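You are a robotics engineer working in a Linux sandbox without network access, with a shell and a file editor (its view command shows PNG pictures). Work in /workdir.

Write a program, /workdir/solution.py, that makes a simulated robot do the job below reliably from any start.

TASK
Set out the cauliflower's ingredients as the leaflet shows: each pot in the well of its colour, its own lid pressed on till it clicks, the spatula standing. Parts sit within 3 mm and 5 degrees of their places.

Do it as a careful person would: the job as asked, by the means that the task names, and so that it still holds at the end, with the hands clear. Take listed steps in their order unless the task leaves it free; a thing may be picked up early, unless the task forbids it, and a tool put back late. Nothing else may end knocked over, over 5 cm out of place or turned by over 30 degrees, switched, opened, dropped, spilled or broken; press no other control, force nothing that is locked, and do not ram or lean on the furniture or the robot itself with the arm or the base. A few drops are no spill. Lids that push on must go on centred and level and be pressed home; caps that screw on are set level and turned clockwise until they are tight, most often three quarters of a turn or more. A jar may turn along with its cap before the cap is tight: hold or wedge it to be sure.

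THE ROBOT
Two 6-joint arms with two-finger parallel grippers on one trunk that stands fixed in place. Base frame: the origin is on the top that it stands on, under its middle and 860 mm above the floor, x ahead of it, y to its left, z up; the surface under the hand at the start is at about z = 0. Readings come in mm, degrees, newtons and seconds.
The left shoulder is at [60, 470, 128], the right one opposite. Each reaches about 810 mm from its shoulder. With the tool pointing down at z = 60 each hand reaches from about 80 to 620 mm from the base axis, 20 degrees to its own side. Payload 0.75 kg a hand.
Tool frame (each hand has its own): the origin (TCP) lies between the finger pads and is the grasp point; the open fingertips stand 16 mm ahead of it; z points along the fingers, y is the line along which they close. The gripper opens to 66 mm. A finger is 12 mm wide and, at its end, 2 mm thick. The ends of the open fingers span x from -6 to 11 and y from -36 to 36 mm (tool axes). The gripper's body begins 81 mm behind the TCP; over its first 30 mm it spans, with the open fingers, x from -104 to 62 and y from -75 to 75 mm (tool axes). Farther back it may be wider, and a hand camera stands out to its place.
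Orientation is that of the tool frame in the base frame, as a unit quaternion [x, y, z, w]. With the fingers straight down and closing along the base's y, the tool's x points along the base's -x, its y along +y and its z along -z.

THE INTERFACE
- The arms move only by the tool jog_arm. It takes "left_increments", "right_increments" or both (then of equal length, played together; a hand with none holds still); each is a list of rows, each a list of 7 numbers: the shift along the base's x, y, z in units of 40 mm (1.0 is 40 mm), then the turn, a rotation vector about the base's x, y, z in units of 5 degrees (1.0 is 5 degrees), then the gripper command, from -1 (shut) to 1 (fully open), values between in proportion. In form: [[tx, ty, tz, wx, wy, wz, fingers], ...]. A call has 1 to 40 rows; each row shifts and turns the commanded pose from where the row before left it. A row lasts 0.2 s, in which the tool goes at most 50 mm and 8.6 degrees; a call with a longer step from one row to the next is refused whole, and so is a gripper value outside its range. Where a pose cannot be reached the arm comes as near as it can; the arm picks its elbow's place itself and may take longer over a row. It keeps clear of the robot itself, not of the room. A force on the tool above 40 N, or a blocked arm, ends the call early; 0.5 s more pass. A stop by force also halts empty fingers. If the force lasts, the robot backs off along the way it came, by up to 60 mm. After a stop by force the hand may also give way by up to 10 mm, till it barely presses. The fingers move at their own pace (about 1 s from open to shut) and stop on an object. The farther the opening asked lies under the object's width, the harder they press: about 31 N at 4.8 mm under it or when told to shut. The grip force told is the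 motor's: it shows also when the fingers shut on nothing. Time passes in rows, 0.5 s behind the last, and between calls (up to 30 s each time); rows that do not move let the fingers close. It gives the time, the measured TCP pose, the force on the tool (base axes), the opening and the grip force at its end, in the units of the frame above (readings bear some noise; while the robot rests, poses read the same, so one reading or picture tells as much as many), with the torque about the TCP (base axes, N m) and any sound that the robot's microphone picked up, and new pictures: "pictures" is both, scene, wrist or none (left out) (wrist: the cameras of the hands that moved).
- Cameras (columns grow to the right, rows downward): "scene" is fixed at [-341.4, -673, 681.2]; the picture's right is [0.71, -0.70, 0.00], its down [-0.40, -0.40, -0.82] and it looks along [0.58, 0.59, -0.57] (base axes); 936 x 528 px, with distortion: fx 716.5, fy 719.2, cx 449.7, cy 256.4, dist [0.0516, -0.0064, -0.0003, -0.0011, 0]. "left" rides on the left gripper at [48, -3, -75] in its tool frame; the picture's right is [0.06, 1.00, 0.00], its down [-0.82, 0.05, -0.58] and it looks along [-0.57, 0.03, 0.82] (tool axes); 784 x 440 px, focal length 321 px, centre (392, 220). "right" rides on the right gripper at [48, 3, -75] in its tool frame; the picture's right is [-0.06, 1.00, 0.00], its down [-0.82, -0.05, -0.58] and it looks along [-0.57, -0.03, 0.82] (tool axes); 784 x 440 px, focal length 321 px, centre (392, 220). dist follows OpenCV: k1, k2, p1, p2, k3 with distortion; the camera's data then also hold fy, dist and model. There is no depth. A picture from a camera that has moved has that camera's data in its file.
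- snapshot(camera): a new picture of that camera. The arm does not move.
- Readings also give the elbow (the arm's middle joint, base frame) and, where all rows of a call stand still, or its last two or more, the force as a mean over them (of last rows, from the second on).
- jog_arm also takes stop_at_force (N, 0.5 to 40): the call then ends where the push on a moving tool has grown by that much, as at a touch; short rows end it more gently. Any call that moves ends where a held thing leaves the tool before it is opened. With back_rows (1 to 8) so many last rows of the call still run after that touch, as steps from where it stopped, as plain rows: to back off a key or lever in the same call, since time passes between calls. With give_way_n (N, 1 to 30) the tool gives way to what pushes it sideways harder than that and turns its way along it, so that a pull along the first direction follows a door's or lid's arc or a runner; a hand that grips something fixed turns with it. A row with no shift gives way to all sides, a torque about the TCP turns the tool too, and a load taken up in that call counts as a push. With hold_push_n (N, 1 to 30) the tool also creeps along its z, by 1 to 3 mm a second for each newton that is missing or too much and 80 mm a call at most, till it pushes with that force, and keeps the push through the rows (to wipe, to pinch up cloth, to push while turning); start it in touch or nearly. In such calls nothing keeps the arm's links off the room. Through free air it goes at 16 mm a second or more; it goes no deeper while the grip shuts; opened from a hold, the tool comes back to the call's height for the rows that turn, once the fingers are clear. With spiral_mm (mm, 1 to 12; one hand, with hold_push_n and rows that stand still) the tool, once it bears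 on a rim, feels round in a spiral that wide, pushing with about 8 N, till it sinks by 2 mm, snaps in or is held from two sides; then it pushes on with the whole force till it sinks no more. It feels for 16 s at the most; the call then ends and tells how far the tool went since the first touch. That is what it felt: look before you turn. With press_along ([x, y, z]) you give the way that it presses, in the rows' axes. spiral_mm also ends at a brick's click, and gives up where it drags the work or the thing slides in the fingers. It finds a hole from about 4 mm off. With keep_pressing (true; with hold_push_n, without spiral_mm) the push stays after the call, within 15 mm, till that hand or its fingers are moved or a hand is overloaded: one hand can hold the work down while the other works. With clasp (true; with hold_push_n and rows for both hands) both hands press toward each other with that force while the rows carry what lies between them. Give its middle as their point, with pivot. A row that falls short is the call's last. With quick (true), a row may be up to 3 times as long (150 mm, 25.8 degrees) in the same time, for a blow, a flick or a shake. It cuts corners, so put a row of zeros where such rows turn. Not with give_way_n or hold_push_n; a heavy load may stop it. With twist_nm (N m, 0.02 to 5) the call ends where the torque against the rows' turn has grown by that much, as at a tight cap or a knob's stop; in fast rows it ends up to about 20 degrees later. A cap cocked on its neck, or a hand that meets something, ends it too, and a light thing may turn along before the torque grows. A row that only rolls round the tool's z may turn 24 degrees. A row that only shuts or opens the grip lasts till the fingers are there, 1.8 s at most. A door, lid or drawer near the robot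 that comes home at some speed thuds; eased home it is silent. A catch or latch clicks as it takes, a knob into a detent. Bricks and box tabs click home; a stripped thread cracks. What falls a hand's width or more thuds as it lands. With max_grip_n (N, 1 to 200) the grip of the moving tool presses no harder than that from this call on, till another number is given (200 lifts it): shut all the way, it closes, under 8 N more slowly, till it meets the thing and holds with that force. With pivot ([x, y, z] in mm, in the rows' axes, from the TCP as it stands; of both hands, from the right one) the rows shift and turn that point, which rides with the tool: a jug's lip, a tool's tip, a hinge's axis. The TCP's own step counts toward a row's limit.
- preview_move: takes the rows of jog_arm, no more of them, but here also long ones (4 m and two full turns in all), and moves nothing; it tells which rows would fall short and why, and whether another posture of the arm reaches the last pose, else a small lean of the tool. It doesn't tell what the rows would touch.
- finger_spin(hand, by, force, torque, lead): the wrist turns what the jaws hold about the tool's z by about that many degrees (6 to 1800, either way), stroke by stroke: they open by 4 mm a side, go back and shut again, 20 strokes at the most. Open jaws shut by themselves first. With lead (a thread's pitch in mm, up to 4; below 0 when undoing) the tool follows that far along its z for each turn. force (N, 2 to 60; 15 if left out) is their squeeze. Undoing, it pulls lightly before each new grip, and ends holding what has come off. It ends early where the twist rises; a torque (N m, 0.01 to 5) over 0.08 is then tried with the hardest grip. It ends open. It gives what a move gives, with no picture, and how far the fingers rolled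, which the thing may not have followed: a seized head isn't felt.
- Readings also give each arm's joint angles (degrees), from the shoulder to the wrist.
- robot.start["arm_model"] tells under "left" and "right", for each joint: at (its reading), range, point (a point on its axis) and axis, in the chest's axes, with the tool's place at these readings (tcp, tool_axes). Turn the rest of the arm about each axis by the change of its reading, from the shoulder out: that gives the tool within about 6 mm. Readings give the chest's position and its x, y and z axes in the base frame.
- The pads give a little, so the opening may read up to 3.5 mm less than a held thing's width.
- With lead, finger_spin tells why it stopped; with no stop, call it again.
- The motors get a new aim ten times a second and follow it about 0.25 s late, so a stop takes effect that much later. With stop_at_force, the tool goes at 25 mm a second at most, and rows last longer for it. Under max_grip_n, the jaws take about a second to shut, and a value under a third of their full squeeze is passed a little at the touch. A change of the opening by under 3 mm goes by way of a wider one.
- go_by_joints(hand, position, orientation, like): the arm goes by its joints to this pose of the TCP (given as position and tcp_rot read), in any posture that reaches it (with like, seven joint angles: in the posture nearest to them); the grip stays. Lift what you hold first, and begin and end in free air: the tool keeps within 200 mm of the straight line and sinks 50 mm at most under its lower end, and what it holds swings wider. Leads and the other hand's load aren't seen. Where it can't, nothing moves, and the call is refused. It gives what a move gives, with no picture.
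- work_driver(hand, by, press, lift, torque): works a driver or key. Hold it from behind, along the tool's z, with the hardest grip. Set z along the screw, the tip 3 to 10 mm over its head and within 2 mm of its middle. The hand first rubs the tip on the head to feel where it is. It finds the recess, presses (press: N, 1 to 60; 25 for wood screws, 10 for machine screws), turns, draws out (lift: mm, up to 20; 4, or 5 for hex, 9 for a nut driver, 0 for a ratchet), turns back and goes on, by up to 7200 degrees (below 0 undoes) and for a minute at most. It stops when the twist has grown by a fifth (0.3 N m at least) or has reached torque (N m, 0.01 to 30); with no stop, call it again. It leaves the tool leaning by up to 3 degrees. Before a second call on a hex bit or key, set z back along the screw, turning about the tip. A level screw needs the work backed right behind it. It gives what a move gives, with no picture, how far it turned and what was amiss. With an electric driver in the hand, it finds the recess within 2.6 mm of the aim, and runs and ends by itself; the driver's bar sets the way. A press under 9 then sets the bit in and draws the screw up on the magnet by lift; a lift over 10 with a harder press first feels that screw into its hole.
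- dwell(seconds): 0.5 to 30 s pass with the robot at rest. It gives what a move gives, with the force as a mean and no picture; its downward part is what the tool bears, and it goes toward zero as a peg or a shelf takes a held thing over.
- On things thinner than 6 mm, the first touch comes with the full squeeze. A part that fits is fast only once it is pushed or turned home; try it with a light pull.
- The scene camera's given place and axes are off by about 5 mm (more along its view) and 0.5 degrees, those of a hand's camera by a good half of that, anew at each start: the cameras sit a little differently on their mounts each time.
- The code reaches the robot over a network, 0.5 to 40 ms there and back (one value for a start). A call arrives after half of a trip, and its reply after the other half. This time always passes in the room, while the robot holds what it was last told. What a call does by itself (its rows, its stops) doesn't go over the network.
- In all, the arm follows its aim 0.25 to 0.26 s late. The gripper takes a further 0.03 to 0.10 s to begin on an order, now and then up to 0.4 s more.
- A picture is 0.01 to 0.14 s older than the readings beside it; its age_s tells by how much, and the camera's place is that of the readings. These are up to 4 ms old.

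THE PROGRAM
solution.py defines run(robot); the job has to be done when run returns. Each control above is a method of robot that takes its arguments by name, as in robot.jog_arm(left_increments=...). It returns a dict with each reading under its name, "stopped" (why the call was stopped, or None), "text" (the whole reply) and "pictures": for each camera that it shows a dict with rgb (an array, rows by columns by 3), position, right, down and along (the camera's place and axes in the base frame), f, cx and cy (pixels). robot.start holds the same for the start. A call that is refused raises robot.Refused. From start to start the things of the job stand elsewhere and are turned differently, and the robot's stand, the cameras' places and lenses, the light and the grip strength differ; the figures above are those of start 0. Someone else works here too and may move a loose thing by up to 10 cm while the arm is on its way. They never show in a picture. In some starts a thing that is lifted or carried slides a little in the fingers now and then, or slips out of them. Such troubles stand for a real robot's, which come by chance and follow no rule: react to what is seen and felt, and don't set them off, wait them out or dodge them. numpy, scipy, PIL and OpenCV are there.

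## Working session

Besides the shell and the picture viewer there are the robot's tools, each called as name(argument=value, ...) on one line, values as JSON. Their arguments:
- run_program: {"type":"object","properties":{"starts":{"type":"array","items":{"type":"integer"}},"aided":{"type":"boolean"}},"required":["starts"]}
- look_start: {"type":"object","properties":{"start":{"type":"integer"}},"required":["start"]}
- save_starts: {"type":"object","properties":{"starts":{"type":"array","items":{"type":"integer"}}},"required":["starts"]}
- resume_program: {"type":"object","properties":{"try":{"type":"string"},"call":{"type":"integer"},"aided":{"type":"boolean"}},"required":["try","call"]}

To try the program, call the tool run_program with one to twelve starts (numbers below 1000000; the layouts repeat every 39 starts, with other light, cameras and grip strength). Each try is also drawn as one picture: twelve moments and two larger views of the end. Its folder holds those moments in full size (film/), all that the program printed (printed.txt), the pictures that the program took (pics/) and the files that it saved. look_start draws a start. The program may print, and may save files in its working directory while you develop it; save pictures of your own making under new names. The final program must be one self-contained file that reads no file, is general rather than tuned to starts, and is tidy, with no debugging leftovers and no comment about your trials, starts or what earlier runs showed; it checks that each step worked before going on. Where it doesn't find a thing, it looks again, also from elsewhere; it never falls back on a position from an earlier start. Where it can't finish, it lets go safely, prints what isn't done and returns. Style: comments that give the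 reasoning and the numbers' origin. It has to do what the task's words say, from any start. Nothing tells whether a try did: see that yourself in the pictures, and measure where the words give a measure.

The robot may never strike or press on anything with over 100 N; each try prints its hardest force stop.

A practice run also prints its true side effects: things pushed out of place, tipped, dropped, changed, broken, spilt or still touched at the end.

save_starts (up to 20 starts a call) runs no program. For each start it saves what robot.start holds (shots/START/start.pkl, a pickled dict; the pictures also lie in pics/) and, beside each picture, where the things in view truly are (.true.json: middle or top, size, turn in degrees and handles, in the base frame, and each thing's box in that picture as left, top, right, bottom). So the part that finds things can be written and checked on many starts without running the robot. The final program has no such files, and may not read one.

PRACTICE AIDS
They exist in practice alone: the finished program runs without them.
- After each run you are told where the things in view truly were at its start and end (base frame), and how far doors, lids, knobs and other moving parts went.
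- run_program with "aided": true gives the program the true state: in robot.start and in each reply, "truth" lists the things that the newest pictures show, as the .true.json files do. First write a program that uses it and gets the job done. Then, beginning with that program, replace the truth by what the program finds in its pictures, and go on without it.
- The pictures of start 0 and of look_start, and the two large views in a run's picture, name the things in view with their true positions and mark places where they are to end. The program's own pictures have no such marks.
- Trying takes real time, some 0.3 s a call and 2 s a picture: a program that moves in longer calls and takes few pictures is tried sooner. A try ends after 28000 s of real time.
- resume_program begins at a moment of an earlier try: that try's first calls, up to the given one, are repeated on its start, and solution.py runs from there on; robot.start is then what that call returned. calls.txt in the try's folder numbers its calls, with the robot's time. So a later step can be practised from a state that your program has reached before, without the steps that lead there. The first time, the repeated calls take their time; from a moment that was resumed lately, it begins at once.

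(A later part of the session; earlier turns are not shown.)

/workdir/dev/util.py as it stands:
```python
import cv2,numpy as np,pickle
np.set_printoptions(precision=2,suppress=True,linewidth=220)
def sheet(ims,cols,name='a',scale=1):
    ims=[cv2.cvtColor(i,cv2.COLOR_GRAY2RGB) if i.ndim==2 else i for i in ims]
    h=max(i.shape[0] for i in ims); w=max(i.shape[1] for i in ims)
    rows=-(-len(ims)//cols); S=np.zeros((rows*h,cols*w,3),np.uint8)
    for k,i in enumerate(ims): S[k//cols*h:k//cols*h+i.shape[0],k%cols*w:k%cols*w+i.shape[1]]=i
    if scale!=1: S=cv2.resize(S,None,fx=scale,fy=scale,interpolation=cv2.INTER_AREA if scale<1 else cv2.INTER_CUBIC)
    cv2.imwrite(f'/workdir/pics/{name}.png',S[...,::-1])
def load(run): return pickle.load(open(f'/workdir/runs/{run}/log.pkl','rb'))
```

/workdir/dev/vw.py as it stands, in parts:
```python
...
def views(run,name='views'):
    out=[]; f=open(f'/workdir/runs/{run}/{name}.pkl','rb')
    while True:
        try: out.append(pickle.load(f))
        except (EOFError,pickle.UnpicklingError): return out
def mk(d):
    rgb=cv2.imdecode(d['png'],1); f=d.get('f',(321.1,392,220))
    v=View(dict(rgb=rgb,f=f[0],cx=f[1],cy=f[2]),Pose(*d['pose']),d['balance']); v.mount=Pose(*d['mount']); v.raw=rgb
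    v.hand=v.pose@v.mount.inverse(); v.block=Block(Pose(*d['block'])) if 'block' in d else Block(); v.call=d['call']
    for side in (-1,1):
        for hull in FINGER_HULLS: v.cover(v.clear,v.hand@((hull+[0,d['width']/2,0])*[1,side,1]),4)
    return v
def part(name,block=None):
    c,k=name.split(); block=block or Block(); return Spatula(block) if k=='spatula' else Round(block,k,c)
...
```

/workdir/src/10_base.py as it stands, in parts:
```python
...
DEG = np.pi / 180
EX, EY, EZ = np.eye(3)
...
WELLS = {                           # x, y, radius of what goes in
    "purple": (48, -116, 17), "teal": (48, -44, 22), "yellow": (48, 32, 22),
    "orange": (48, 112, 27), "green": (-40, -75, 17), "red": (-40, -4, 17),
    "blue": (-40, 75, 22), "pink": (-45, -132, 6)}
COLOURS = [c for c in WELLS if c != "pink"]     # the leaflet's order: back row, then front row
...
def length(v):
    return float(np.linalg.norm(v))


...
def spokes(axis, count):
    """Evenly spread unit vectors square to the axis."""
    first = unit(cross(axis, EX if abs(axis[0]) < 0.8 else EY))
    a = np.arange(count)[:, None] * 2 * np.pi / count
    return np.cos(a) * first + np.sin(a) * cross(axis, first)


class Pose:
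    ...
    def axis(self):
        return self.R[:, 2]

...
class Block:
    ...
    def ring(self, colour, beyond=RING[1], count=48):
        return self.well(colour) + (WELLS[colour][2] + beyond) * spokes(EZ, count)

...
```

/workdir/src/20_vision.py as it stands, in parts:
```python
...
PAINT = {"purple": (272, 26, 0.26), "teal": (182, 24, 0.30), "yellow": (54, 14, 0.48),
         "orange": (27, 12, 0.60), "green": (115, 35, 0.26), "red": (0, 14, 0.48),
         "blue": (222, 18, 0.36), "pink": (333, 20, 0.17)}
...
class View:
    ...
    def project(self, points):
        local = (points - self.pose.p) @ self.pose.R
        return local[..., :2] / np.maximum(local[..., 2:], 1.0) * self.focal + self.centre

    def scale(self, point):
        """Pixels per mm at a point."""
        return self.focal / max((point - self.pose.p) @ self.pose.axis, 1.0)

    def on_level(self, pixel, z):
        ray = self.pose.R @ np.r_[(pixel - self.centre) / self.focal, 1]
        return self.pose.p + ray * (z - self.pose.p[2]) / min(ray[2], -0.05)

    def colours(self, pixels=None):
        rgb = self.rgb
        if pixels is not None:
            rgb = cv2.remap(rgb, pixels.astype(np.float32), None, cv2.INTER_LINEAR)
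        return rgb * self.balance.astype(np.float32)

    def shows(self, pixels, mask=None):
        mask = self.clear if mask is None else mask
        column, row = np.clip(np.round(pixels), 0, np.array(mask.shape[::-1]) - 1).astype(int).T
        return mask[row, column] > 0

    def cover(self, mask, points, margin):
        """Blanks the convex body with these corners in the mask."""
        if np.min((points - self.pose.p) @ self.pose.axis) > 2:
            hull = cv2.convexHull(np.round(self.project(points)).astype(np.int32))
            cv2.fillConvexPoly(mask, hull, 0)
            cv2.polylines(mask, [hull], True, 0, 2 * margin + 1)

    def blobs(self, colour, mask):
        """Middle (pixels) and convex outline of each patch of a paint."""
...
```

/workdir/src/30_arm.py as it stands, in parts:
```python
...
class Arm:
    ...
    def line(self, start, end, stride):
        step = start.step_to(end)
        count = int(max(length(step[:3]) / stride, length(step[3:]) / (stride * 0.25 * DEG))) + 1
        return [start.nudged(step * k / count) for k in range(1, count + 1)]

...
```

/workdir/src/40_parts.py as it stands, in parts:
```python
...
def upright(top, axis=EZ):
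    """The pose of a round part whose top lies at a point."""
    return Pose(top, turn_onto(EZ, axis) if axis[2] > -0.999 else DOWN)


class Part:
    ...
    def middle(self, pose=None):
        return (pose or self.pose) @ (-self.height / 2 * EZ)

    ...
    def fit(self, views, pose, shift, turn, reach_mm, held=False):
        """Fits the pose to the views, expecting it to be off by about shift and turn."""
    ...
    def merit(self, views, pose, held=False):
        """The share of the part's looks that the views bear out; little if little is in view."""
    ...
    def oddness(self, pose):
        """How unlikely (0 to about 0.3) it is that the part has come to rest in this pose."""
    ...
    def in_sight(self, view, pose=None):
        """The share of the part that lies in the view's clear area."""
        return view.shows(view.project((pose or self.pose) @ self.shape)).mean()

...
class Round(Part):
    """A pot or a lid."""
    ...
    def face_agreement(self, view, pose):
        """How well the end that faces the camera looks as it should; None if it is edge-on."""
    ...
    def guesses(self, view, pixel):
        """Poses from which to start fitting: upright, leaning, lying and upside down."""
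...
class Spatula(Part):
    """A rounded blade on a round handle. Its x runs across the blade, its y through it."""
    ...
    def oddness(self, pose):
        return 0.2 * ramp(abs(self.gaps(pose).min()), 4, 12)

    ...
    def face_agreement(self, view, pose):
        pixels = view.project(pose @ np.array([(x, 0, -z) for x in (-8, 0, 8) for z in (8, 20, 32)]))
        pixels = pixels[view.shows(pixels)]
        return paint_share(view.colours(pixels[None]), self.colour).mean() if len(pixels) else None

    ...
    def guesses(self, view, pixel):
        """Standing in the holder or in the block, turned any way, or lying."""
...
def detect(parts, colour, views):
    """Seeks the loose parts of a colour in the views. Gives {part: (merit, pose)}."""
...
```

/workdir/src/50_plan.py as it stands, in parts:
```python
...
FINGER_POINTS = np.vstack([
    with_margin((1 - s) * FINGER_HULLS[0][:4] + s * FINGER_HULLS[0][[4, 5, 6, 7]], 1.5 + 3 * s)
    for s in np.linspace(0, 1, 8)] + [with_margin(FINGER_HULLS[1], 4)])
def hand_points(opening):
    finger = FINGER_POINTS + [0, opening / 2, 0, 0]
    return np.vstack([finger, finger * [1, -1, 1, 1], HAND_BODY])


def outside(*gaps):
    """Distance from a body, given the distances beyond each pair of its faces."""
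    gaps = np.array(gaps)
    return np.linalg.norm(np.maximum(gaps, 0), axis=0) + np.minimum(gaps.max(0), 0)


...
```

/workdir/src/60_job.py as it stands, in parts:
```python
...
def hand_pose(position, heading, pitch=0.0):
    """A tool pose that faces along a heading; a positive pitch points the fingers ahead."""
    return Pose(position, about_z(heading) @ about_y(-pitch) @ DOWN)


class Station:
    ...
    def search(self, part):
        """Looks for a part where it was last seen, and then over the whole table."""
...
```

```bash
cd /workdir; cat > dev/sc2.py <<'E'
import sys,re; sys.path.insert(0,'/workdir/dev')
from vw import *
from scipy.optimize import least_squares
out=pickle.load(open('/workdir/runs/015_start2/out.pkl','rb')); rs=np.linspace(255,84,39)
D=[]
for b,z,pitch,h,g,t in out:
    m=re.search(r'\(row (\d+): ([^;]*)',t)
    if m and 'meet' in m.group(2) and int(m.group(1))>1:
        r=rs[int(m.group(1))-1]+2.2; u=np.array([np.cos(b),np.sin(b),0])
        D.append((hand_pose(u*r+z*EZ,b+h*DEG,pitch*DEG),b/DEG,z,pitch,h,g,r))
print(len(D))
def model(x,pts):
    r=np.hypot(pts[...,0],pts[...,1]); z=pts[...,2]
    return np.min([outside(r-x[2*k],z-x[2*k+1]) for k in range(len(x)//2)],0)
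def box(x,pts):
    r=np.hypot(pts[...,0],pts[...,1]); z=pts[...,2]
    return np.minimum(outside(pts[...,0]-x[0],abs(pts[...,1])-x[1],z-x[2]),outside(r-x[3],z-x[4]))
for name,f,x0 in (('two',model,[108,60,68,160]),('three',model,[125,24,100,80,68,160]),('box',box,[100,100,80,68,160])):
  for useg in (0,1):
    H=[hand_points(33*(d[5]+1) if useg else 66) for d in D]; P=np.array([d[0]@h[:,:3] for d,h in zip(D,H)]); M=H[0][:,3]
    res=lambda x:(f(x,P)-M).min(1)
    s=least_squares(res,x0,loss='soft_l1',f_scale=3); r=res(s.x)
    print(name,useg,s.x,'sd',r.std(),np.percentile(r,[1,10,50,90,99]),[round(np.median(r[[abs(d[1]-b)<1 for d in D]]),1) for b in (0,20,45,70,90,110)])
    k=(f(s.x,P)-M).argmin(1)
    for i in np.argsort(-r)[:5]: print('    ',r[i].round(1),np.round(D[i][1:],1),H[i][k[i]],P[i][k[i]])
E
python3 dev/sc2.py
```

```text
799
two 0 [105.91  79.64  51.7  134.72] sd 5.622904254942472 [-12.29  -6.77  -0.57   6.02  12.24] [np.float64(-1.1), np.float64(-0.0), np.float64(1.4), np.float64(-2.9), np.float64(-0.1), np.float64(-0.2)]
     40.2 [110.  163.9  38.3  12.4  -0.2 104.2] [ 15.61  35.29 -17.36   3.21] [-53.12  59.59 167.82]
     34.3 [ 20.  164.   38.5  38.    0.5 113.2] [ 15.61  49.36 -17.36   3.21] [ 52.32  45.37 167.84]
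     30.0 [  45.   168.   -46.5 -112.4    1.   104.2] [ -8.5  -42.64  -5.5    2.36] [ 38.08  48.23 165.56]
     27.7 [ 20.  142.4  34.  -19.3  -0.2 117.7] [ 56. -16. -68.   5.] [ 26.35  23.26 167.43]
     21.1 [  45.   150.3  -33.8 -127.    -0.2  108.7] [-12.4  -46.71 -16.     2.79] [ 33.27  51.35 156.68]
two 1 [108.69  83.98  59.73 132.15] sd 7.447486684714996 [-15.81  -8.45  -0.48   8.95  20.33] [np.float64(0.0), np.float64(0.3), np.float64(2.0), np.float64(-3.0), np.float64(-0.7), np.float64(-1.1)]
     36.7 [110.  163.9  38.3  12.4  -0.2 104.2] [13.99 25.84 -9.14  2.79] [-48.55  70.02 162.37]
     33.3 [ 20.  164.   38.5  38.    0.5 113.2] [13.99 37.39 -9.14  2.79] [ 65.85  44.44 162.43]
     29.0 [  45.   168.   -46.5 -112.4    1.   104.2] [ -4.6  -38.57   5.     1.93] [ 37.88  59.31 161.17]
     28.0 [ 20.  142.4  34.  -19.3  -0.2 117.7] [ 17.24 -33.27 -25.57   3.64] [ 82.4    6.65 153.93]
     26.5 [  45.   150.3  -33.8 -127.    -0.2  108.7] [-12.4  -26.91 -16.     2.79] [ 52.88  54.1  156.68]
three 0 [111.32  12.44 105.39  80.89  51.52 134.55] sd 5.62626283080844 [-12.71  -6.56  -0.49   6.13  12.48] [np.float64(-1.0), np.float64(-0.2), np.float64(1.7), np.float64(-2.8), np.float64(0.0), np.float64(-0.2)]
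     40.5 [110.  163.9  38.3  12.4  -0.2 104.2] [ 15.61  35.29 -17.36   3.21] [-53.12  59.59 167.82]
     34.5 [ 20.  164.   38.5  38.    0.5 113.2] [ 15.61  49.36 -17.36   3.21] [ 52.32  45.37 167.84]
     30.2 [  45.   168.   -46.5 -112.4    1.   104.2] [ -8.5  -42.64  -5.5    2.36] [ 38.08  48.23 165.56]
     27.9 [ 20.  142.4  34.  -19.3  -0.2 117.7] [ 56. -16. -68.   5.] [ 26.35  23.26 167.43]
     21.4 [  45.   150.3  -33.8 -127.    -0.2  108.7] [-12.4  -46.71 -16.     2.79] [ 33.27  51.35 156.68]
three 1 [130.37  12.36 108.46  83.96  59.64 132.16] sd 7.417308650617219 [-15.77  -8.35  -0.51   9.06  20.56] [np.float64(-0.5), np.float64(0.2), np.float64(1.9), np.float64(-3.1), np.float64(-0.6), np.float64(-1.0)]
     36.8 [110.  163.9  38.3  12.4  -0.2 104.2] [13.99 25.84 -9.14  2.79] [-48.55  70.02 162.37]
     33.4 [ 20.  164.   38.5  38.    0.5 113.2] [13.99 37.39 -9.14  2.79] [ 65.85  44.44 162.43]
     29.0 [  45.   168.   -46.5 -112.4    1.   104.2] [ -4.6  -38.57   5.     1.93] [ 37.88  59.31 161.17]
     28.0 [ 20.  142.4  34.  -19.3  -0.2 117.7] [ 17.24 -33.27 -25.57   3.64] [ 82.4    6.65 153.93]
     26.5 [  45.   150.3  -33.8 -127.    -0.2  108.7] [-12.4  -26.91 -16.     2.79] [ 52.88  54.1  156.68]
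box 0 [ 97.97  95.33  78.19  51.92 134.83] sd 8.014785189160083 [-17.79 -11.24  -0.77   9.01  15.23] [np.float64(1.4), np.float64(-1.2), np.float64(-7.5), np.float64(-3.4), np.float64(4.2), np.float64(1.3)]
     40.0 [110.  163.9  38.3  12.4  -0.2 104.2] [ 15.61  35.29 -17.36   3.21] [-53.12  59.59 167.82]
     34.1 [ 20.  164.   38.5  38.    0.5 113.2] [ 15.61  49.36 -17.36   3.21] [ 52.32  45.37 167.84]
     29.8 [  45.   168.   -46.5 -112.4    1.   104.2] [ -8.5  -42.64  -5.5    2.36] [ 38.08  48.23 165.56]
     27.6 [ 20.  142.4  34.  -19.3  -0.2 117.7] [ 56. -16. -68.   5.] [ 26.35  23.26 167.43]
     20.9 [  45.   150.3  -33.8 -127.    -0.2  108.7] [-12.4  -46.71 -16.     2.79] [ 33.27  51.35 156.68]
box 1 [100.89  99.19  80.5   60.79 132.59] sd 9.490628974210981 [-20.7  -12.47  -0.94  11.15  22.43] [np.float64(1.9), np.float64(0.2), np.float64(-8.6), np.float64(-3.5), np.float64(4.2), np.float64(-0.3)]
     35.7 [110.  163.9  38.3  12.4  -0.2 104.2] [13.99 25.84 -9.14  2.79] [-48.55  70.02 162.37]
     32.4 [ 20.  164.   38.5  38.    0.5 113.2] [13.99 37.39 -9.14  2.79] [ 65.85  44.44 162.43]
     28.2 [  45.   168.   -46.5 -112.4    1.   104.2] [ -4.6  -38.57   5.     1.93] [ 37.88  59.31 161.17]
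     26.9 [ 20.  142.4  34.  -19.3  -0.2 117.7] [ 17.24 -33.27 -25.57   3.64] [ 82.4    6.65 153.93]
     25.5 [  45.   150.3  -33.8 -127.    -0.2  108.7] [-12.4  -26.91 -16.     2.79] [ 52.88  54.1  156.68]
```

```bash
cd /workdir; cat tab.py; cat dev/t11.py dev/t10.py; python3 - <<'E'
import json,glob,numpy as np
R=[]
for s in range(39):
    seen={}
    for f in glob.glob(f'shots/{s}/pics/*.true.json'):
        j=json.load(open(f)); j=j['things'] if isinstance(j,dict) and 'things' in j else j
        for t in j: seen[t['name']]=t
    for n,t in seen.items():
        if n.endswith(('pot','lid')) and 'steel' not in n and 'plant' not in n:
            c=np.array(t['centre']); R.append((min(np.hypot(c[0]-60,abs(c[1])-470),999),s,n,c.tolist(),t.get('tilt')))
for r in sorted(R)[:12]: print(r)
E
```

```text
import json,glob,pickle,sys
import numpy as np
def things(s):
    T={}
    for c in ('scene','left','right'):
        for t in json.load(open(f'shots/{s}/pics/000_{c}.true.json'))['things']:
            T.setdefault(t['name'],t)
    return T
if __name__=='__main__':
  for s in range(int(sys.argv[1]),int(sys.argv[2])):
    T=things(s); d=pickle.load(open(f'shots/{s}/start.pkl','rb'))
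    print('==',s,'cam',d['pictures']['scene']['position'],d['pictures']['scene']['f'],d['pictures']['scene']['rgb'].shape,'L',d['left_position'],'R',d['right_position'], d['pictures']['left']['f'])
    out=[]
    for n,t in T.items():
        w=n.split()
        out.append(f"{w[0][:3]}{w[-1][:3]}({t['centre'][0]:.0f},{t['centre'][1]:.0f},{t['centre'][2]:.0f}"+(f" T{t['tilt']} y{t['yaw']:.0f}" if t['tilt'] or w[-1] in('block','spatula') else '')+')')
    print(' '.join(out))
from vw import *
from scipy.optimize import least_squares
import itertools
def sil(view,pose,half,rho):
    C=pose@(np.array(list(itertools.product((-1,1),repeat=3)))*(half-rho)-[0,0,half[2]])
    idx=cv2.convexHull(view.project(C).astype(np.float32),returnPoints=False).ravel(); P=[];T=[];O=[]
    for a,b in zip(C[idx],C[np.roll(idx,-1)]):
        n=max(1,int(length(b-a)/2)); p=a+(np.arange(n)[:,None]+.5)/n*(b-a); o=unit(cross(b-a,a-view.pose.p)); o*=np.sign(o@(a-C.mean(0)))
        P.append(p+rho*o);T.append(np.tile(unit(b-a),(n,1)));O.append(np.tile(o,(n,1)))
    return map(np.vstack,(P,T,O))
for run,cs in (('007_start2',range(25,30)),('007_start9',range(26,31)),('007_start6',range(25,32))):
    V=[mk(d) for d in views(run) if d['call'] in cs]; V=[v for v in V if v.scale(np.array([85,-370,120.]))>1.5 and v.shows(v.project(np.array([[85,-370,120.]])))[0]]
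    x=np.r_[85,-370,137.5,0,0,0,3.5,13,20,3]; mkp=lambda x:(Pose(x[:3],rotation(x[3:6])),x[6:9],x[9])
    for reach in (8,5,3,2,2):
        px=[]
        for v in V:
            P,T,O=sil(v,*mkp(x)); p,g,o,q=v.edges(P,T,O,'pink',reach); k=q>.5; px.append(v.project(p[k]+g[k]*(o[k]/np.sum(g[k]**2,1))[:,None]))
        def res(x):
            pose,half,rho=mkp(x); out=[]
            for v,u in zip(V,px):
                C=pose@(np.array(list(itertools.product((-1,1),repeat=3)))*(half-rho)-[0,0,half[2]])
                H=cv2.convexHull(v.project((C[:,None]+rho*np.vstack([spokes(unit(C.mean(0)-v.pose.p),32)])).reshape(-1,3)).astype(np.float32))
                out+=[cv2.pointPolygonTest(H,tuple(map(float,a)),True) for a in u]
            return np.array(out)
        x=least_squares(res,x,loss='soft_l1',f_scale=.5,diff_step=None,jac=lambda x:np.array([(res(x+h*e)-res(x-h*e))/2/h for e,h in zip(np.eye(10),[.1]*3+[.003]*3+[.1]*4)]).T,max_nfev=8).x
    print(run,len(V),x[:3],x[3:6]/DEG,x[6:],res(x).std())
    for v in V[3:]:
        pose=mkp(x)[0]; side=unit(cross(pose.axis,v.pose.p-pose.p)); z=np.arange(45,85,4)[:,None]
        print('  handle',[np.round(np.median(6+(e:=v.edges(pose.p-z*pose.axis+6*s*side,np.tile(pose.axis,(len(z),1)),np.tile(s*side,(len(z),1)),'pink',3,None,0,1))[2]/np.linalg.norm(e[1],axis=1)),2) for s in(-1,1)])
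from vw import *
ims=[]
for run in ('007_start2','007_start9'):
    for d in views(run):
        if 25<=d['call']<=31:
            v=mk(d); m=np.array([85,-370,85.]); u=v.project(m).astype(int)
            if v.shows(u[None],v.whole)[0] and v.scale(m)>1.3:
                print(run,d['call'],v.pose.p,v.pose.axis)
                im=np.pad(v.raw,((150,150),(150,150),(0,0)))[u[1]+150-135:u[1]+150+135,u[0]+150-80:u[0]+150+80]; ims.append(cv2.resize(im,None,fx=1.7,fy=1.7,interpolation=cv2.INTER_CUBIC))
sheet(ims[:10],5)
(np.float64(131.94695904036593), 0, 'teal oil pot', [117.0, 351.0, 20.0], 0)
(np.float64(137.3608386695422), 37, 'red pepper pot', [98.0, 338.0, 32.0], 0)
(np.float64(138.03260484392808), 27, 'teal oil pot', [162.0, 377.0, 32.0], 0)
(np.float64(141.36477637657833), 34, 'red pepper lid', [120.0, -342.0, 8.0], 0)
(np.float64(144.25671561490648), 2, 'red pepper lid', [161.0, -367.0, 20.0], 0)
(np.float64(146.972786596703), 32, 'yellow butter pot', [205.0, 446.0, 32.0], 0)
(np.float64(147.648230602334), 26, 'blue salt pot', [122.0, 336.0, 26.0], 22)
(np.float64(148.4082207965583), 12, 'blue salt lid', [140.0, -345.0, 8.0], 0)
(np.float64(149.68299836654796), 20, 'teal oil pot', [206.0, 503.0, 32.0], 0)
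(np.float64(150.41608956491322), 15, 'blue salt pot', [200.0, 415.0, 32.0], 0)
(np.float64(150.63200191194434), 19, 'yellow butter lid', [141.0, -343.0, 8.0], 0)
(np.float64(152.59423318068085), 37, 'yellow butter lid', [194.0, -397.0, 20.0], 0)
```

```bash
cd /workdir; cat >> dev/sc2.py <<'E'
print('----')
lo=np.array([d[2]<60 for d in D])
for op in (50,66):
    h=hand_points(op); P=np.array([d[0]@h[:,:3] for d in D]); M=h[:,3]
    for x in ([108,24,68,160],[114,88,64,175],[118,90,66,180],[122,92,70,185]):
        d=model(x,P)-M; r=d.min(1); fin=d.argmin(1)<2*len(FINGER_POINTS)
        print(op,x,'false ok',(r>0).mean().round(3),(r[lo]>0).mean().round(3),'finger',np.percentile(r[lo&fin],[5,50,95,100]),'body',np.percentile(r[lo&~fin],[5,50,95,100]))
E
python3 dev/sc2.py | sed -n '/----/,$p'; grep -l "Planner" dev/*.py; cat dev/t9.py
```

```text
----
50 [108, 24, 68, 160] false ok 0.762 0.9 finger [-1.8  15.8  28.56 37.01] body [-9.98 15.75 26.16 35.33]
50 [114, 88, 64, 175] false ok 0.118 0.09 finger [-13.58  -5.46   2.18   7.02] body [-20.62 -10.71  -3.01   0.28]
50 [118, 90, 66, 180] false ok 0.015 0.009 finger [-17.03  -8.98  -1.79   2.61] body [-23.59 -13.71  -7.9   -5.17]
50 [122, 92, 70, 185] false ok 0.001 0.0 finger [-20.86 -12.64  -5.31  -0.88] body [-27.44 -16.9  -10.08  -7.71]
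66 [108, 24, 68, 160] false ok 0.75 0.887 finger [-1.55 14.35 25.24 32.43] body [-12.28  13.35  23.64  29.04]
66 [114, 88, 64, 175] false ok 0.015 0.012 finger [-17.74  -9.55  -2.58   2.02] body [-21.12 -11.59  -5.    -2.16]
66 [118, 90, 66, 180] false ok 0.0 0.0 finger [-20.67 -12.85  -6.32  -1.98] body [-23.78 -14.58  -8.36  -6.16]
66 [122, 92, 70, 185] false ok 0.0 0.0 finger [-23.98 -16.21 -10.08  -5.98] body [-27.75 -18.21 -12.   -10.16]
from vw import *
for run,s in (('005_start0',0),('005_start1',1)):
  st=pickle.load(open(f'/workdir/shots/{s}/start.pkl','rb')); lg=load(run)
  for side in ('left','right'):
    L=Linkage(st,side); X=[];Y=[];Z=[];W=[]
    for e in lg:
        if e['tag'] in('fr','cal') and e['side']==side:
            r=e['r']; P=Pose(r[side+'_position'],quaternion_matrix(r[side+'_tcp_rot'])); q=np.array(r[side+'_joint angles'])[[0,1,3,4,5,6]]*DEG
            F=L.forward(q)[0]; X.append(F.step_to(P)/[1,1,1,DEG,DEG,DEG]); Y.append((L.inverse(P)[0]-q)/DEG)
            pic=r.get('pictures',{}).get(side)
            if pic:
                C=Pose(pic['position'],np.column_stack([pic[k] for k in('right','down','along')])); u,_,v=np.linalg.svd(C.R); C.R=u@v
                Z.append(F.inverse()@C); W.append(P.inverse()@C)
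    sd=lambda Z:np.std([Z[0].step_to(z)/[1,1,1,DEG,DEG,DEG] for z in Z],0)
    print(run,side,'fk-pose mean',np.mean(X,0),'sd',np.std(X,0),'dq',np.std(Y,0)); print('   mount by fk',sd(Z),'by pose',sd(W))
print(r[side+'_joint angles'],r[side+'_tcp_rot'],r[side+'_position'],r[side+'_elbow'])
```

```bash
cd /workdir
cat > dev/cs.py <<'E'
"""colour samples with truth -> /tmp/cs.pkl"""
import sys; sys.path.insert(0,'/workdir/dev')
from vw import *
def truth_parts(d,origin):
    out={}
    for t in d['truth'] or []:
        w=t['name'].split()
        if w[0] in WELLS and w[-1] in('pot','lid','spatula'): out[w[0]+' '+w[-1]]=(np.array(t['centre'])-origin,t['tilt'],t)
    return out
def origin_of(V):
    for d in V:
        for t in d['truth'] or []:
            if 'block' in t['name']: return np.r_[t['centre'][:2],0]
if __name__=='__main__':
  S=[]
  for run in sys.argv[1:]:
    V=views(run); o=origin_of(V)
    if o is None: print('no truth',run); continue
    bal={d['side']:d['balance'] for d in V}
    for d in V[8:140]:
        d['balance']=bal[d['side']]; v=mk(d); T=truth_parts(d,o); P={}
        for n,(c,tilt,t) in T.items():
            p=part(n); P[n]=(p,upright(c+p.height/2*EZ),tilt)
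        def free(but):
            m=v.clear.copy()
            for n,(p,pose,tilt) in P.items():
                if n!=but and (but is None or length(pose.p-v.pose.p)<length(P[but][1].p-v.pose.p)+10): v.cover(m,pose@p.shape*1.0,4 if not tilt else 25)
            return m
        def add(label,pts,m):
            if np.min((pts-v.pose.p)@v.pose.axis)<20: return
            px=v.project(pts); px=px[v.shows(px,m)]
            if len(px)>3: S.append((run,d['call'],label,v.colours(px[None])[0]))
        for n,(p,pose,tilt) in P.items():
            if tilt or v.scale(pose.p)<1.2 or (d['held'] and d['held'][0]==n) or p.kind=='spatula': continue
            if p.kind=='pot' and n.replace('pot','lid') in P and length(P[n.replace('pot','lid')][1].p-pose.p)<15: continue
            pose=p.fit([v],pose,np.array([1,1,.5]),1e-4,2); m=free(n); out=spokes(EZ,24); eye=v.pose.p-pose.p
            if pose.p[2]>60: pass
            add(n+' top',pose.p+out*(p.radius*.87 if p.kind=='lid' else p.radius-1.2),m)
            f=out[out@eye>p.radius+.25*length(eye)]
            if len(f): add(n+' wall',np.vstack([pose.p+f*p.radius-z*EZ for z in ((5,) if p.kind=='lid' else (6,12,18))]),m)
        m=free(None); v.cover(m,np.array([[x,y,z] for x in(-90,90) for y in(-155,155) for z in(12,48)],float),5); v.cover(m,np.array([[x+85,y-370,z] for x in(-15,15) for y in(-15,15) for z in(12,140)],float),5)
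        g=np.random.uniform(-1,1,(200,3))*[125,400,0]+12*EZ; g=g[(g-v.pose.p)@v.pose.axis>30]
        if len(g): add('board',g,m)
        g=np.random.uniform(-1,1,(200,3))*[35,330,0]+[-180,0,0]; g=g[(g-v.pose.p)@v.pose.axis>30]
        if len(g): add('table',g,m)
        m=free(None)
        for c in WELLS: v.cover(m,v.block.ring(c),4)
        g=np.random.uniform(-1,1,(100,3))*[85,150,0]+48*EZ; g=g[(g-v.pose.p)@v.pose.axis>30]
        if len(g): add('block',g,m)
  pickle.dump(S,open('/tmp/cs.pkl','wb')); print(len(S))
E
cat > dev/cs2.py <<'E'
import sys; sys.path.insert(0,'/workdir/dev')
from vw import *
S=pickle.load(open('/tmp/cs.pkl','rb'))
def hsv(f): 
    a=[s[3] for s in S if f(s[2])]
    return cv2.cvtColor(np.vstack(a)[None].astype(np.float32),cv2.COLOR_RGB2HSV)[0] if a else np.zeros((0,3))
ims=[]; bg=[(hsv(lambda l:l==k),c) for k,c in(('table',(110,110,110)),('block',(150,70,0)),('board',(0,120,255)))]
for c in sys.argv[1:]:
    mid,half,least=PAINT[c]
    for kind in ('sv','hs'):
        im=np.full((300,380,3),255,np.uint8)
        for h,col in bg+[(hsv(lambda l:l.startswith(c) and l.endswith('wall')),(0,170,0)),(hsv(lambda l:l.startswith(c) and l.endswith('top')),(255,0,0))]:
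            off=(h[:,0]-mid+180)%360-180
            if kind=='sv': k=abs(off)<half+4; x=h[k,2]*1.3; y=299-h[k,1]*290
            else: k=(abs(off)<45)&(h[:,2]>30); x=190+off[k]*4; y=299-h[k,1]*290
            im[np.clip(y,0,299).astype(int),np.clip(x,0,379).astype(int)]=col
        cv2.line(im,(0,int(299-least*290)),(379,int(299-least*290)),(0,0,0))
        for x in ((130,260,331) if kind=='sv' else (190-4*half,190+4*half)): cv2.line(im,(x,0),(x,299),(0,0,0))
        cv2.putText(im,c+' '+kind,(4,14),0,.5,(0,0,0)); ims.append(im)
sheet(ims,4)
E
python3 dev/cs.py 006_start0 006_start27 007_start10 007_start6 013_start12 013_start13 013_start2 013_start5 013_start9 && python3 dev/cs2.py orange yellow red blue green purple teal
```

```text
4866
```

View /workdir/pics/a.png

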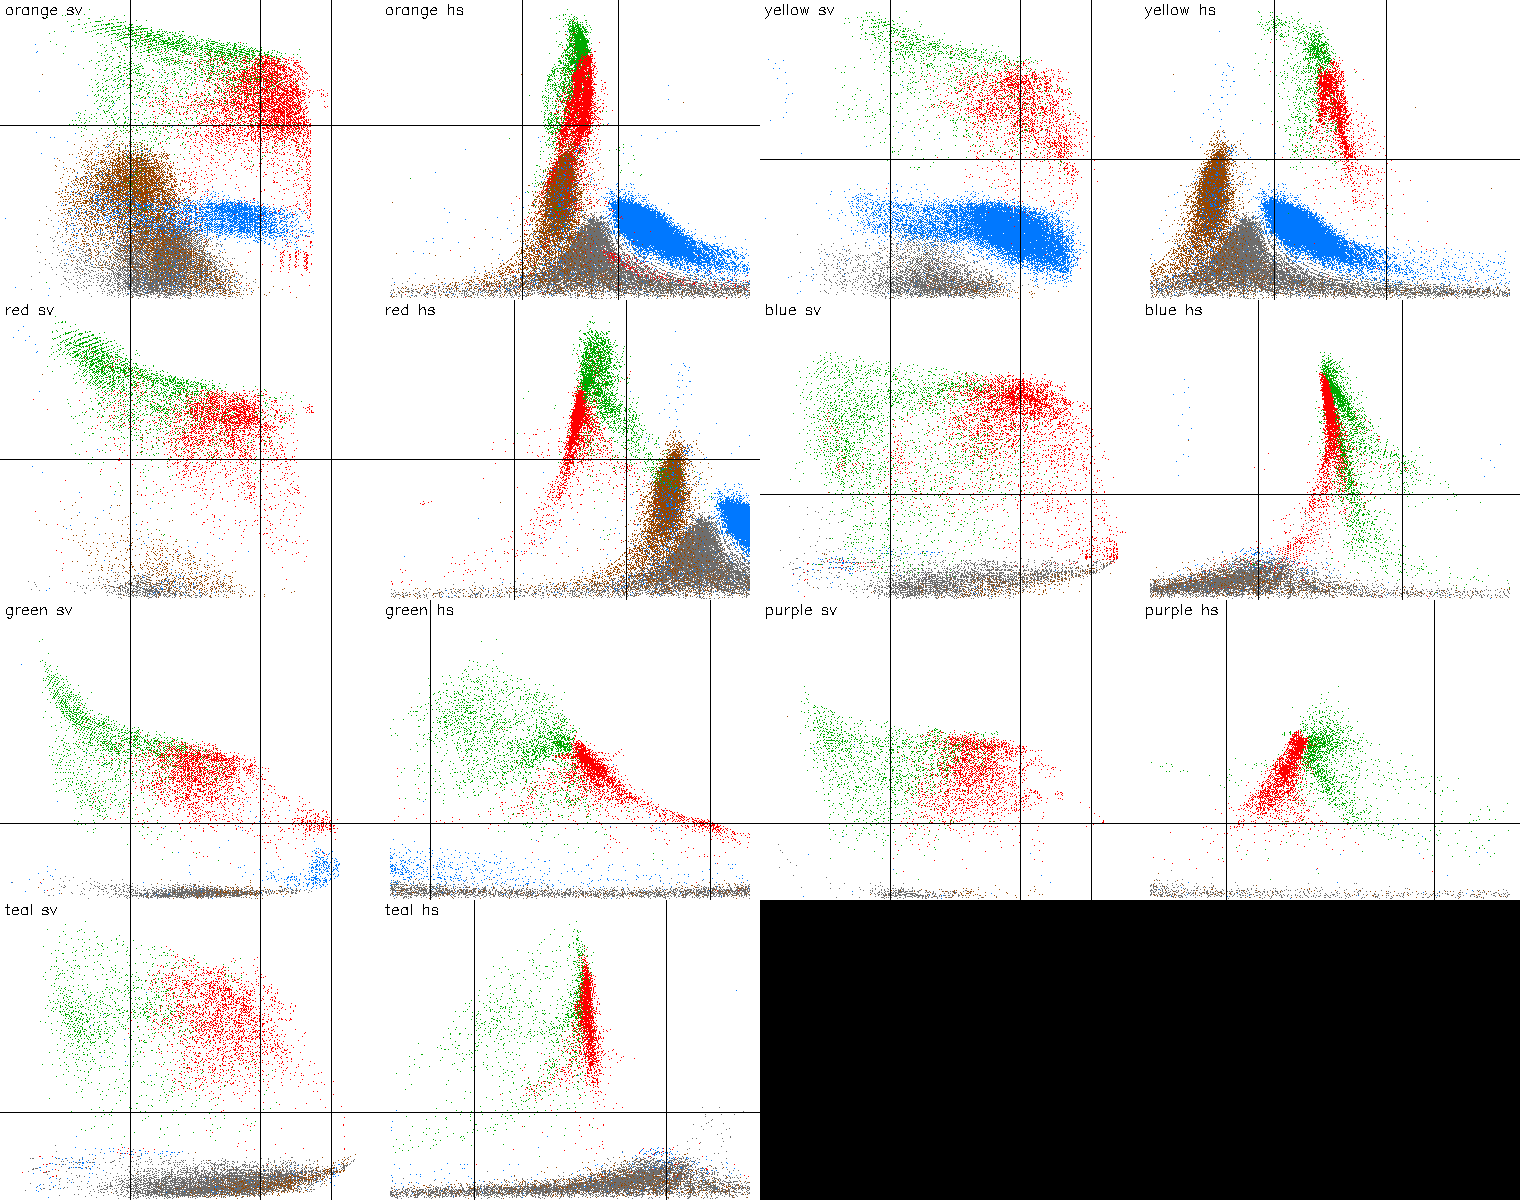

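```bash
cd /workdir; cat > dev/bench.py <<'E'
"""bench.py [-h] [-n N] runs..: single-view detection against truth (h: all loose parts count as handled)"""
import sys; sys.path.insert(0,'/workdir/dev')
from vw import *
from cs import truth_parts, origin_of
from multiprocessing import Pool
args=sys.argv[1:]; handled='-h' in args; N=int(args[args.index('-n')+1]) if '-n' in args else 25
runs=[a for a in args if 'start' in a]
def one(run):
    V=views(run); o=origin_of(V); bal={d['side']:d['balance'] for d in V}; R=[]; F=[]
    V=[d for d in V[12:110] if not d['held'] and d['truth']]
    for d in V[::max(1,len(V)//N)]:
        d['balance']=bal[d['side']]; v=mk(d); T=truth_parts(d,o)
        parts=[Round(v.block,k,c) for k in('pot','lid') for c in COLOURS]+[Spatula(v.block)]
        for p in parts:
            p.handled=handled
            if p.name in T and length(T[p.name][0]-p.middle(p.home))<3: p.placed=True; p.pose=p.home
            elif p.name not in T and p.name in d['parts'] and d['parts'][p.name][2]: p.placed=True; p.pose=p.home
        for c in WELLS:
            own=[p for p in parts if p.colour==c and not p.placed]
            due=[p for p in own if p.name in T and v.scale(T[p.name][0])>1.0 and (T[p.name][0]-v.pose.p)@v.pose.axis>30 and p.in_sight(v,upright(T[p.name][0]+p.height/2*EZ))>.95]
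            found=detect(parts,c,[v]) if own else {}
            for p in own:
                m,pose=found.get(p,(0,None)); err=length(p.middle(pose)-T[p.name][0]) if pose and p.name in T else 99
                if p in due: R.append((run,d['call'],p.name,m*(err<8),err,v.scale(T[p.name][0]),T[p.name][1],abs(np.degrees(np.arccos(np.clip(pose.axis[2],-1,1)))-T[p.name][1]) if pose else 0))
                if pose and err>=8 and (p.name in T): F.append((run,d['call'],p.name,round(m,2),p.middle(pose).round().tolist(),round(err)))
    return R,F
if __name__=='__main__':
    with Pool(2) as pool: out=pool.map(one,runs)
    R=[r for a,_ in out for r in a]; F=[f for _,a in out for f in a]; pickle.dump((R,F),open('/tmp/bench.pkl','wb'))
    for near in (0,1):
        print('near' if near else 'far')
        for k in ('pot','lid','spatula'):
            print('  ',k,' | '.join('%s %d %.2f/%.2f'%(c[:3],len(m),*np.percentile(m,[10,50])) for c in WELLS for m in [[r[3] for r in R if r[2]==c+' '+k and (r[5]>1.6)==near]] if m))
    m=np.array([r[3] for r in R]); print('n',len(m),'missed',(m==0).sum(),'<.55',(m<.55).sum(),'err',np.percentile([r[4] for r in R if r[3]],[50,95]),'tilt err',np.percentile([r[7] for r in R if r[3]],[50,95,99]))
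    print('low near',[(r[0][2:],r[1],r[2],round(float(r[3]),2)) for r in R if r[5]>1.6 and r[3]<.55][:14])
    print('false',len(F),'>.55:',sum(f[3]>.55 for f in F),[(f[0][2:],)+tuple(map(str,f[1:])) for f in sorted(F,key=lambda f:-f[3])[:8]])
E
R="007_start10 007_start6 013_start12 013_start13 013_start2 013_start5 013_start9"; time python3 dev/bench.py $R
```

```text
far
   pot pur 6 0.61/0.70 | tea 1 0.72/0.72 | yel 3 0.53/0.56 | ora 10 0.00/0.00 | gre 14 0.00/0.50 | red 7 0.00/0.45 | blu 12 0.00/0.29
   lid pur 5 0.46/0.52 | tea 4 0.82/0.88 | yel 8 0.42/0.69 | ora 6 0.00/0.00 | gre 10 0.52/0.76 | red 12 0.56/0.72 | blu 10 0.00/0.88
   spatula pin 9 0.53/0.75
near
   pot pur 6 0.00/0.64 | tea 3 0.14/0.69 | yel 16 0.00/0.00 | ora 11 0.00/0.00 | gre 10 0.00/0.59 | red 10 0.00/0.52 | blu 13 0.00/0.00
   lid pur 5 0.84/0.90 | tea 5 0.86/0.90 | yel 11 0.59/0.87 | ora 16 0.74/0.90 | gre 7 0.82/0.85 | red 6 0.85/0.88 | blu 5 0.75/0.87
   spatula pin 4 0.77/0.81
n 245 missed 64 <.55 85 err [0.97 5.54] tilt err [  0.    12.3  101.04]
low near [('7_start10', 101, 'orange pot', 0.0), ('7_start6', 68, 'red pot', 0.0), ('7_start6', 109, 'blue pot', 0.0), ('7_start6', 157, 'yellow pot', 0.0), ('7_start6', 157, 'blue pot', 0.0), ('7_start6', 160, 'yellow pot', 0.0), ('7_start6', 165, 'yellow pot', 0.0), ('7_start6', 165, 'blue pot', 0.0), ('7_start6', 168, 'yellow pot', 0.0), ('7_start6', 173, 'yellow pot', 0.0), ('7_start6', 173, 'blue pot', 0.0), ('7_start6', 176, 'yellow pot', 0.0), ('3_start12', 94, 'orange pot', 0.0), ('3_start12', 100, 'orange pot', 0.0)]
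false 71 >.55: 23 [('7_start10', '46', 'pink spatula', '0.78', '[83.0, -361.0, 75.0]', '9'), ('7_start6', '46', 'pink spatula', '0.78', '[89.0, -391.0, 71.0]', '22'), ('7_start10', '31', 'purple pot', '0.71', '[-171.0, 419.0, 16.0]', '73'), ('7_start10', '31', 'pink spatula', '0.7', '[85.0, -378.0, 77.0]', '8'), ('7_start10', '21', 'green pot', '0.68', '[157.0, 151.0, 21.0]', '10'), ('3_start9', '70', 'pink spatula', '0.67', '[80.0, -345.0, 78.0]', '26'), ('7_start6', '31', 'red pot', '0.66', '[-79.0, 464.0, 17.0]', '182'), ('3_start12', '20', 'yellow pot', '0.66', '[147.0, 320.0, 30.0]', '13')]
real	1m9.036s
user	2m0.788s
sys	0m6.777s
```

```bash
cd /workdir; cat > dev/bv.py <<'E'
"""bv.py low|false [skip]: crops of the benchmark's failures"""
import sys; sys.path.insert(0,'/workdir/dev')
from vw import *
from cs import truth_parts, origin_of
R,F=pickle.load(open('/tmp/bench.pkl','rb')); skip=int(sys.argv[2]) if len(sys.argv)>2 else 0
L=[(r[0],r[1],r[2],r[3],None) for r in R if r[3]<.55 and (r[5]>1.6)==(sys.argv[1]=='low')] if sys.argv[1]!='false' else [f[:5] for f in sorted(F,key=lambda f:-f[3])]
if sys.argv[1]!='false':
    seen={}; L=[l for l in L if seen.setdefault((l[0],l[2]),l) is l]
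ims=[]; C={}
for run,call,name,m,at in L[skip:skip+24]:
    V=C.setdefault(run,None) or views(run); C[run]=V; d=[x for x in V if x['call']==call][0]; v=mk(d); T=truth_parts(d,origin_of(V))
    c=np.array(at) if at else T[name][0]; u=v.project(c).astype(int); h=int(np.clip(45*v.scale(c),40,130))
    im=np.pad(v.raw,((400,400),(400,400),(0,0)))[u[1]+400-h:u[1]+400+h,u[0]+400-h:u[0]+400+h]; im=cv2.resize(im,(190,190),interpolation=cv2.INTER_AREA if h>95 else cv2.INTER_CUBIC)
    cv2.putText(im,'%s %d %s %.2f'%(run[1:3]+'_'+run[9:],call,name[:3]+name[-3:],m),(2,12),0,.42,(0,255,255),1); ims.append(im)
sheet(ims,8)
E
python3 dev/bv.py low; cp pics/a.png pics/b.png; python3 dev/bv.py false; python3 -c "
import cv2,numpy as np
cv2.imwrite('/workdir/pics/a.png',np.vstack([cv2.imread('/workdir/pics/b.png'),cv2.imread('/workdir/pics/a.png')]))"
```

```text
(no output)
```

View /workdir/pics/a.png

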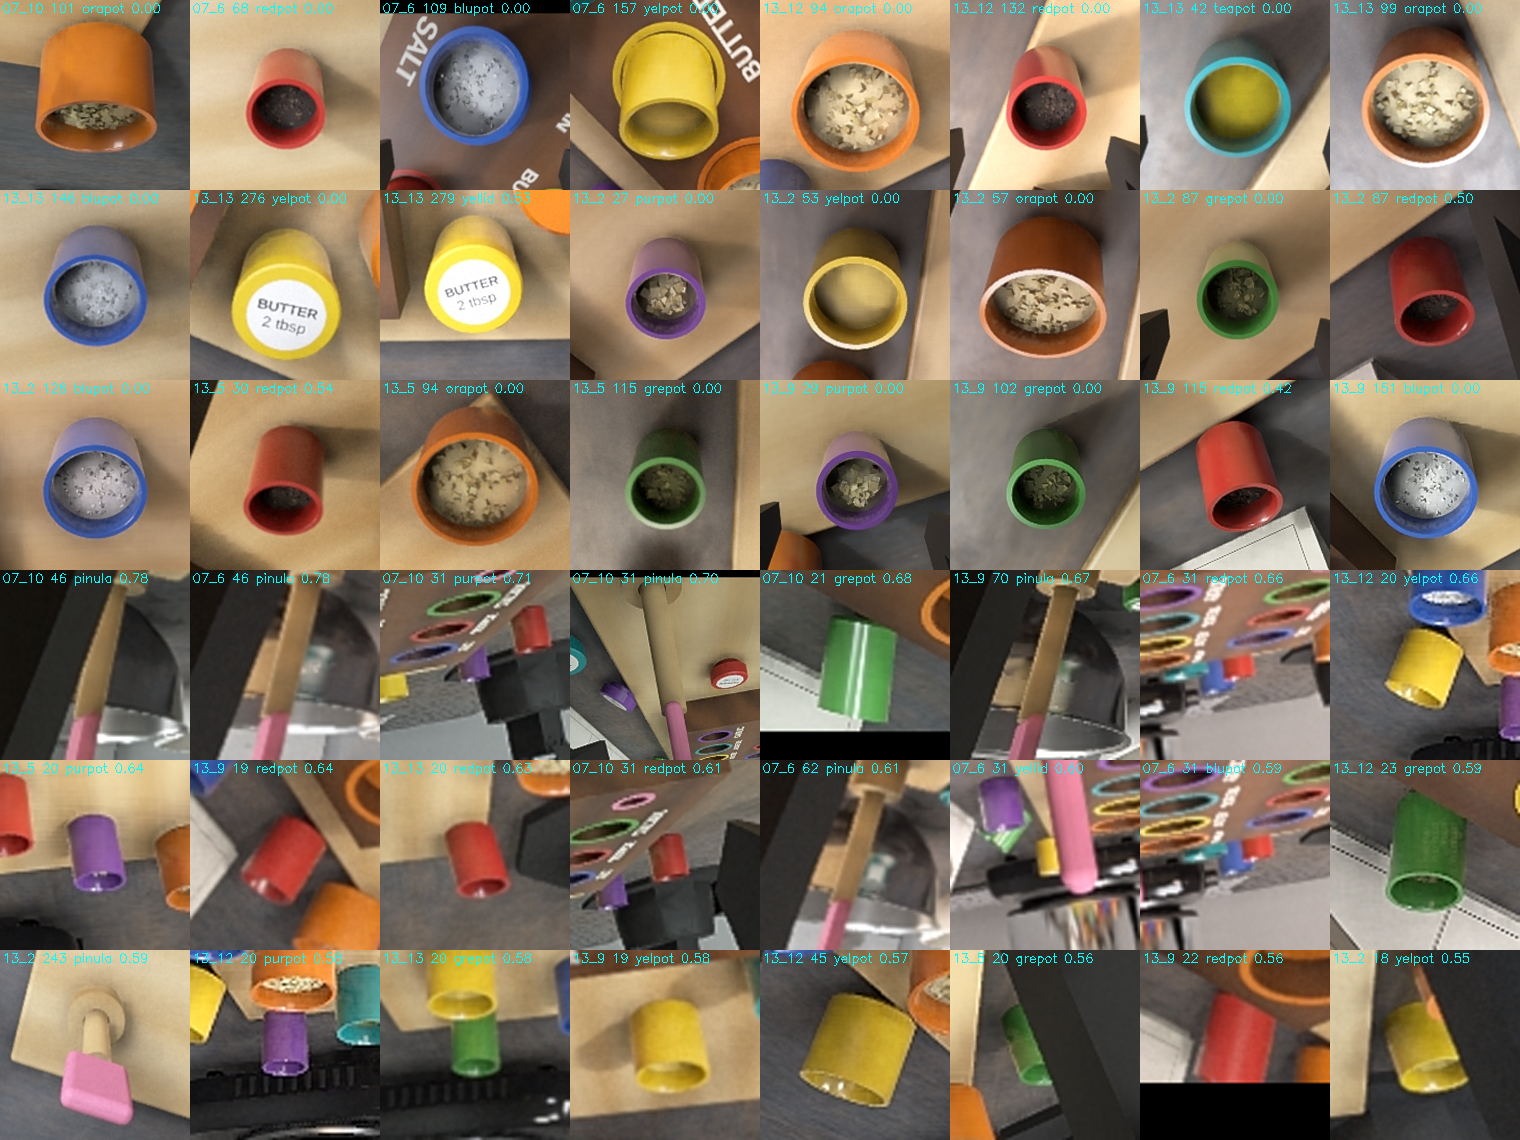

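```bash
cd /workdir; cat > dev/d1.py <<'E'
import sys; sys.path.insert(0,'/workdir/dev')
from vw import *
from cs import truth_parts, origin_of
for run,call,name in (('013_start9',151,'blue pot'),('013_start13',42,'teal pot'),('013_start12',94,'orange pot'),('013_start2',27,'purple pot'),('013_start5',115,'green pot')):
    V=views(run); d=[x for x in V if x['call']==call][0]; v=mk(d); T=truth_parts(d,origin_of(V)); p=part(name); c=T[name][0]
    true=p.fit([v],upright(c+20*EZ),np.array([2,2,.3]),1e-4,2); print(name,c,T[name][1],'scale',v.scale(c),'true merit',p.merit([v],true),p.face_agreement(v,true),p.oddness(true),p.middle(true))
    ps=[p,part(name.replace('pot','lid'))]
    print('   detect',{k.name:(m,k.middle(q),q.axis) for k,(m,q) in detect(ps,p.colour,[v]).items()})
    for pixel,hull in v.blobs(p.colour,v.clear):
        if length(pixel-v.project(c))<80:
            print('   blob',pixel,v.project(c),np.sqrt(cv2.contourArea(hull)/np.pi)/p.radius/v.scale(v.on_level(pixel,25)))
            for g in list(p.guesses(v,pixel))[:1]:
                f=p.fit([v],g,np.array([10,10,6]),.3,8); print('   guess',p.middle(g),'->',p.middle(f),f.axis,p.merit([v],f))
E
python3 dev/d1.py
```

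```text
blue pot [ 49. 209.  32.] 0 scale 1.8550094722402524 true merit 0.7160405918963646 1.0 0.0 [ 49.24 209.22  32.05]
   detect {}
   blob [386.05 178.34] [386.47 164.1 ] 1.1293287246356358
   guess [ 55.73 203.66  32.  ] -> [ 58.65 201.47  23.12] [-0.26  0.24  0.93] 0.31978745076466697
teal pot [-167.  161.   20.] 0 scale 2.2517356137236795 true merit 0.6820117145098374 1.0 0.0 [-166.73  161.22   20.04]
   detect {}
   blob [398.69 145.16] [396.64 134.06] 1.1053090822488632
   guess [-163.84  156.79   20.  ] -> [-164.02  155.86   16.  ] [-0.11  0.21  0.97] 0.335517943310964
orange pot [ 63. 280.  32.] 0 scale 1.863905668084566 true merit 0.7165378018517209 1.0 0.0 [ 64.59 279.36  32.48]
   detect {}
   blob [378.25 170.29] [378.76 155.8 ] 1.1238041002690016
   guess [ 70.05 275.08  32.  ] -> [ 73.76 272.89  21.34] [-0.19  0.26  0.95] 0.4146622952241105
purple pot [ 70. 233.  32.] 0 scale 1.8847284523425127 true merit 0.6365316664994074 1.0 0.0 [ 70.35 233.05  31.65]
   detect {}
   blob [389.26 173.14] [389.05 158.23] 1.1179579276331086
   guess [ 76.53 227.11  32.  ] -> [ 63.35 239.48  34.84] [ 0.41 -0.39  0.82] 0.13538180987061088
green pot [-164.  297.   20.] 0 scale 1.9634376400411195 true merit 0.48614039445249313 0.7473995 0.0 [-163.73  296.71   19.86]
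   detect {}
   blob [381.7  167.54] [381.62 159.06] 1.0681292397921758
   guess [-164.33  292.27   20.  ] -> [-165.29  291.29    7.08] [0.05 0.02 1.  ] 0.36100070761539743
```

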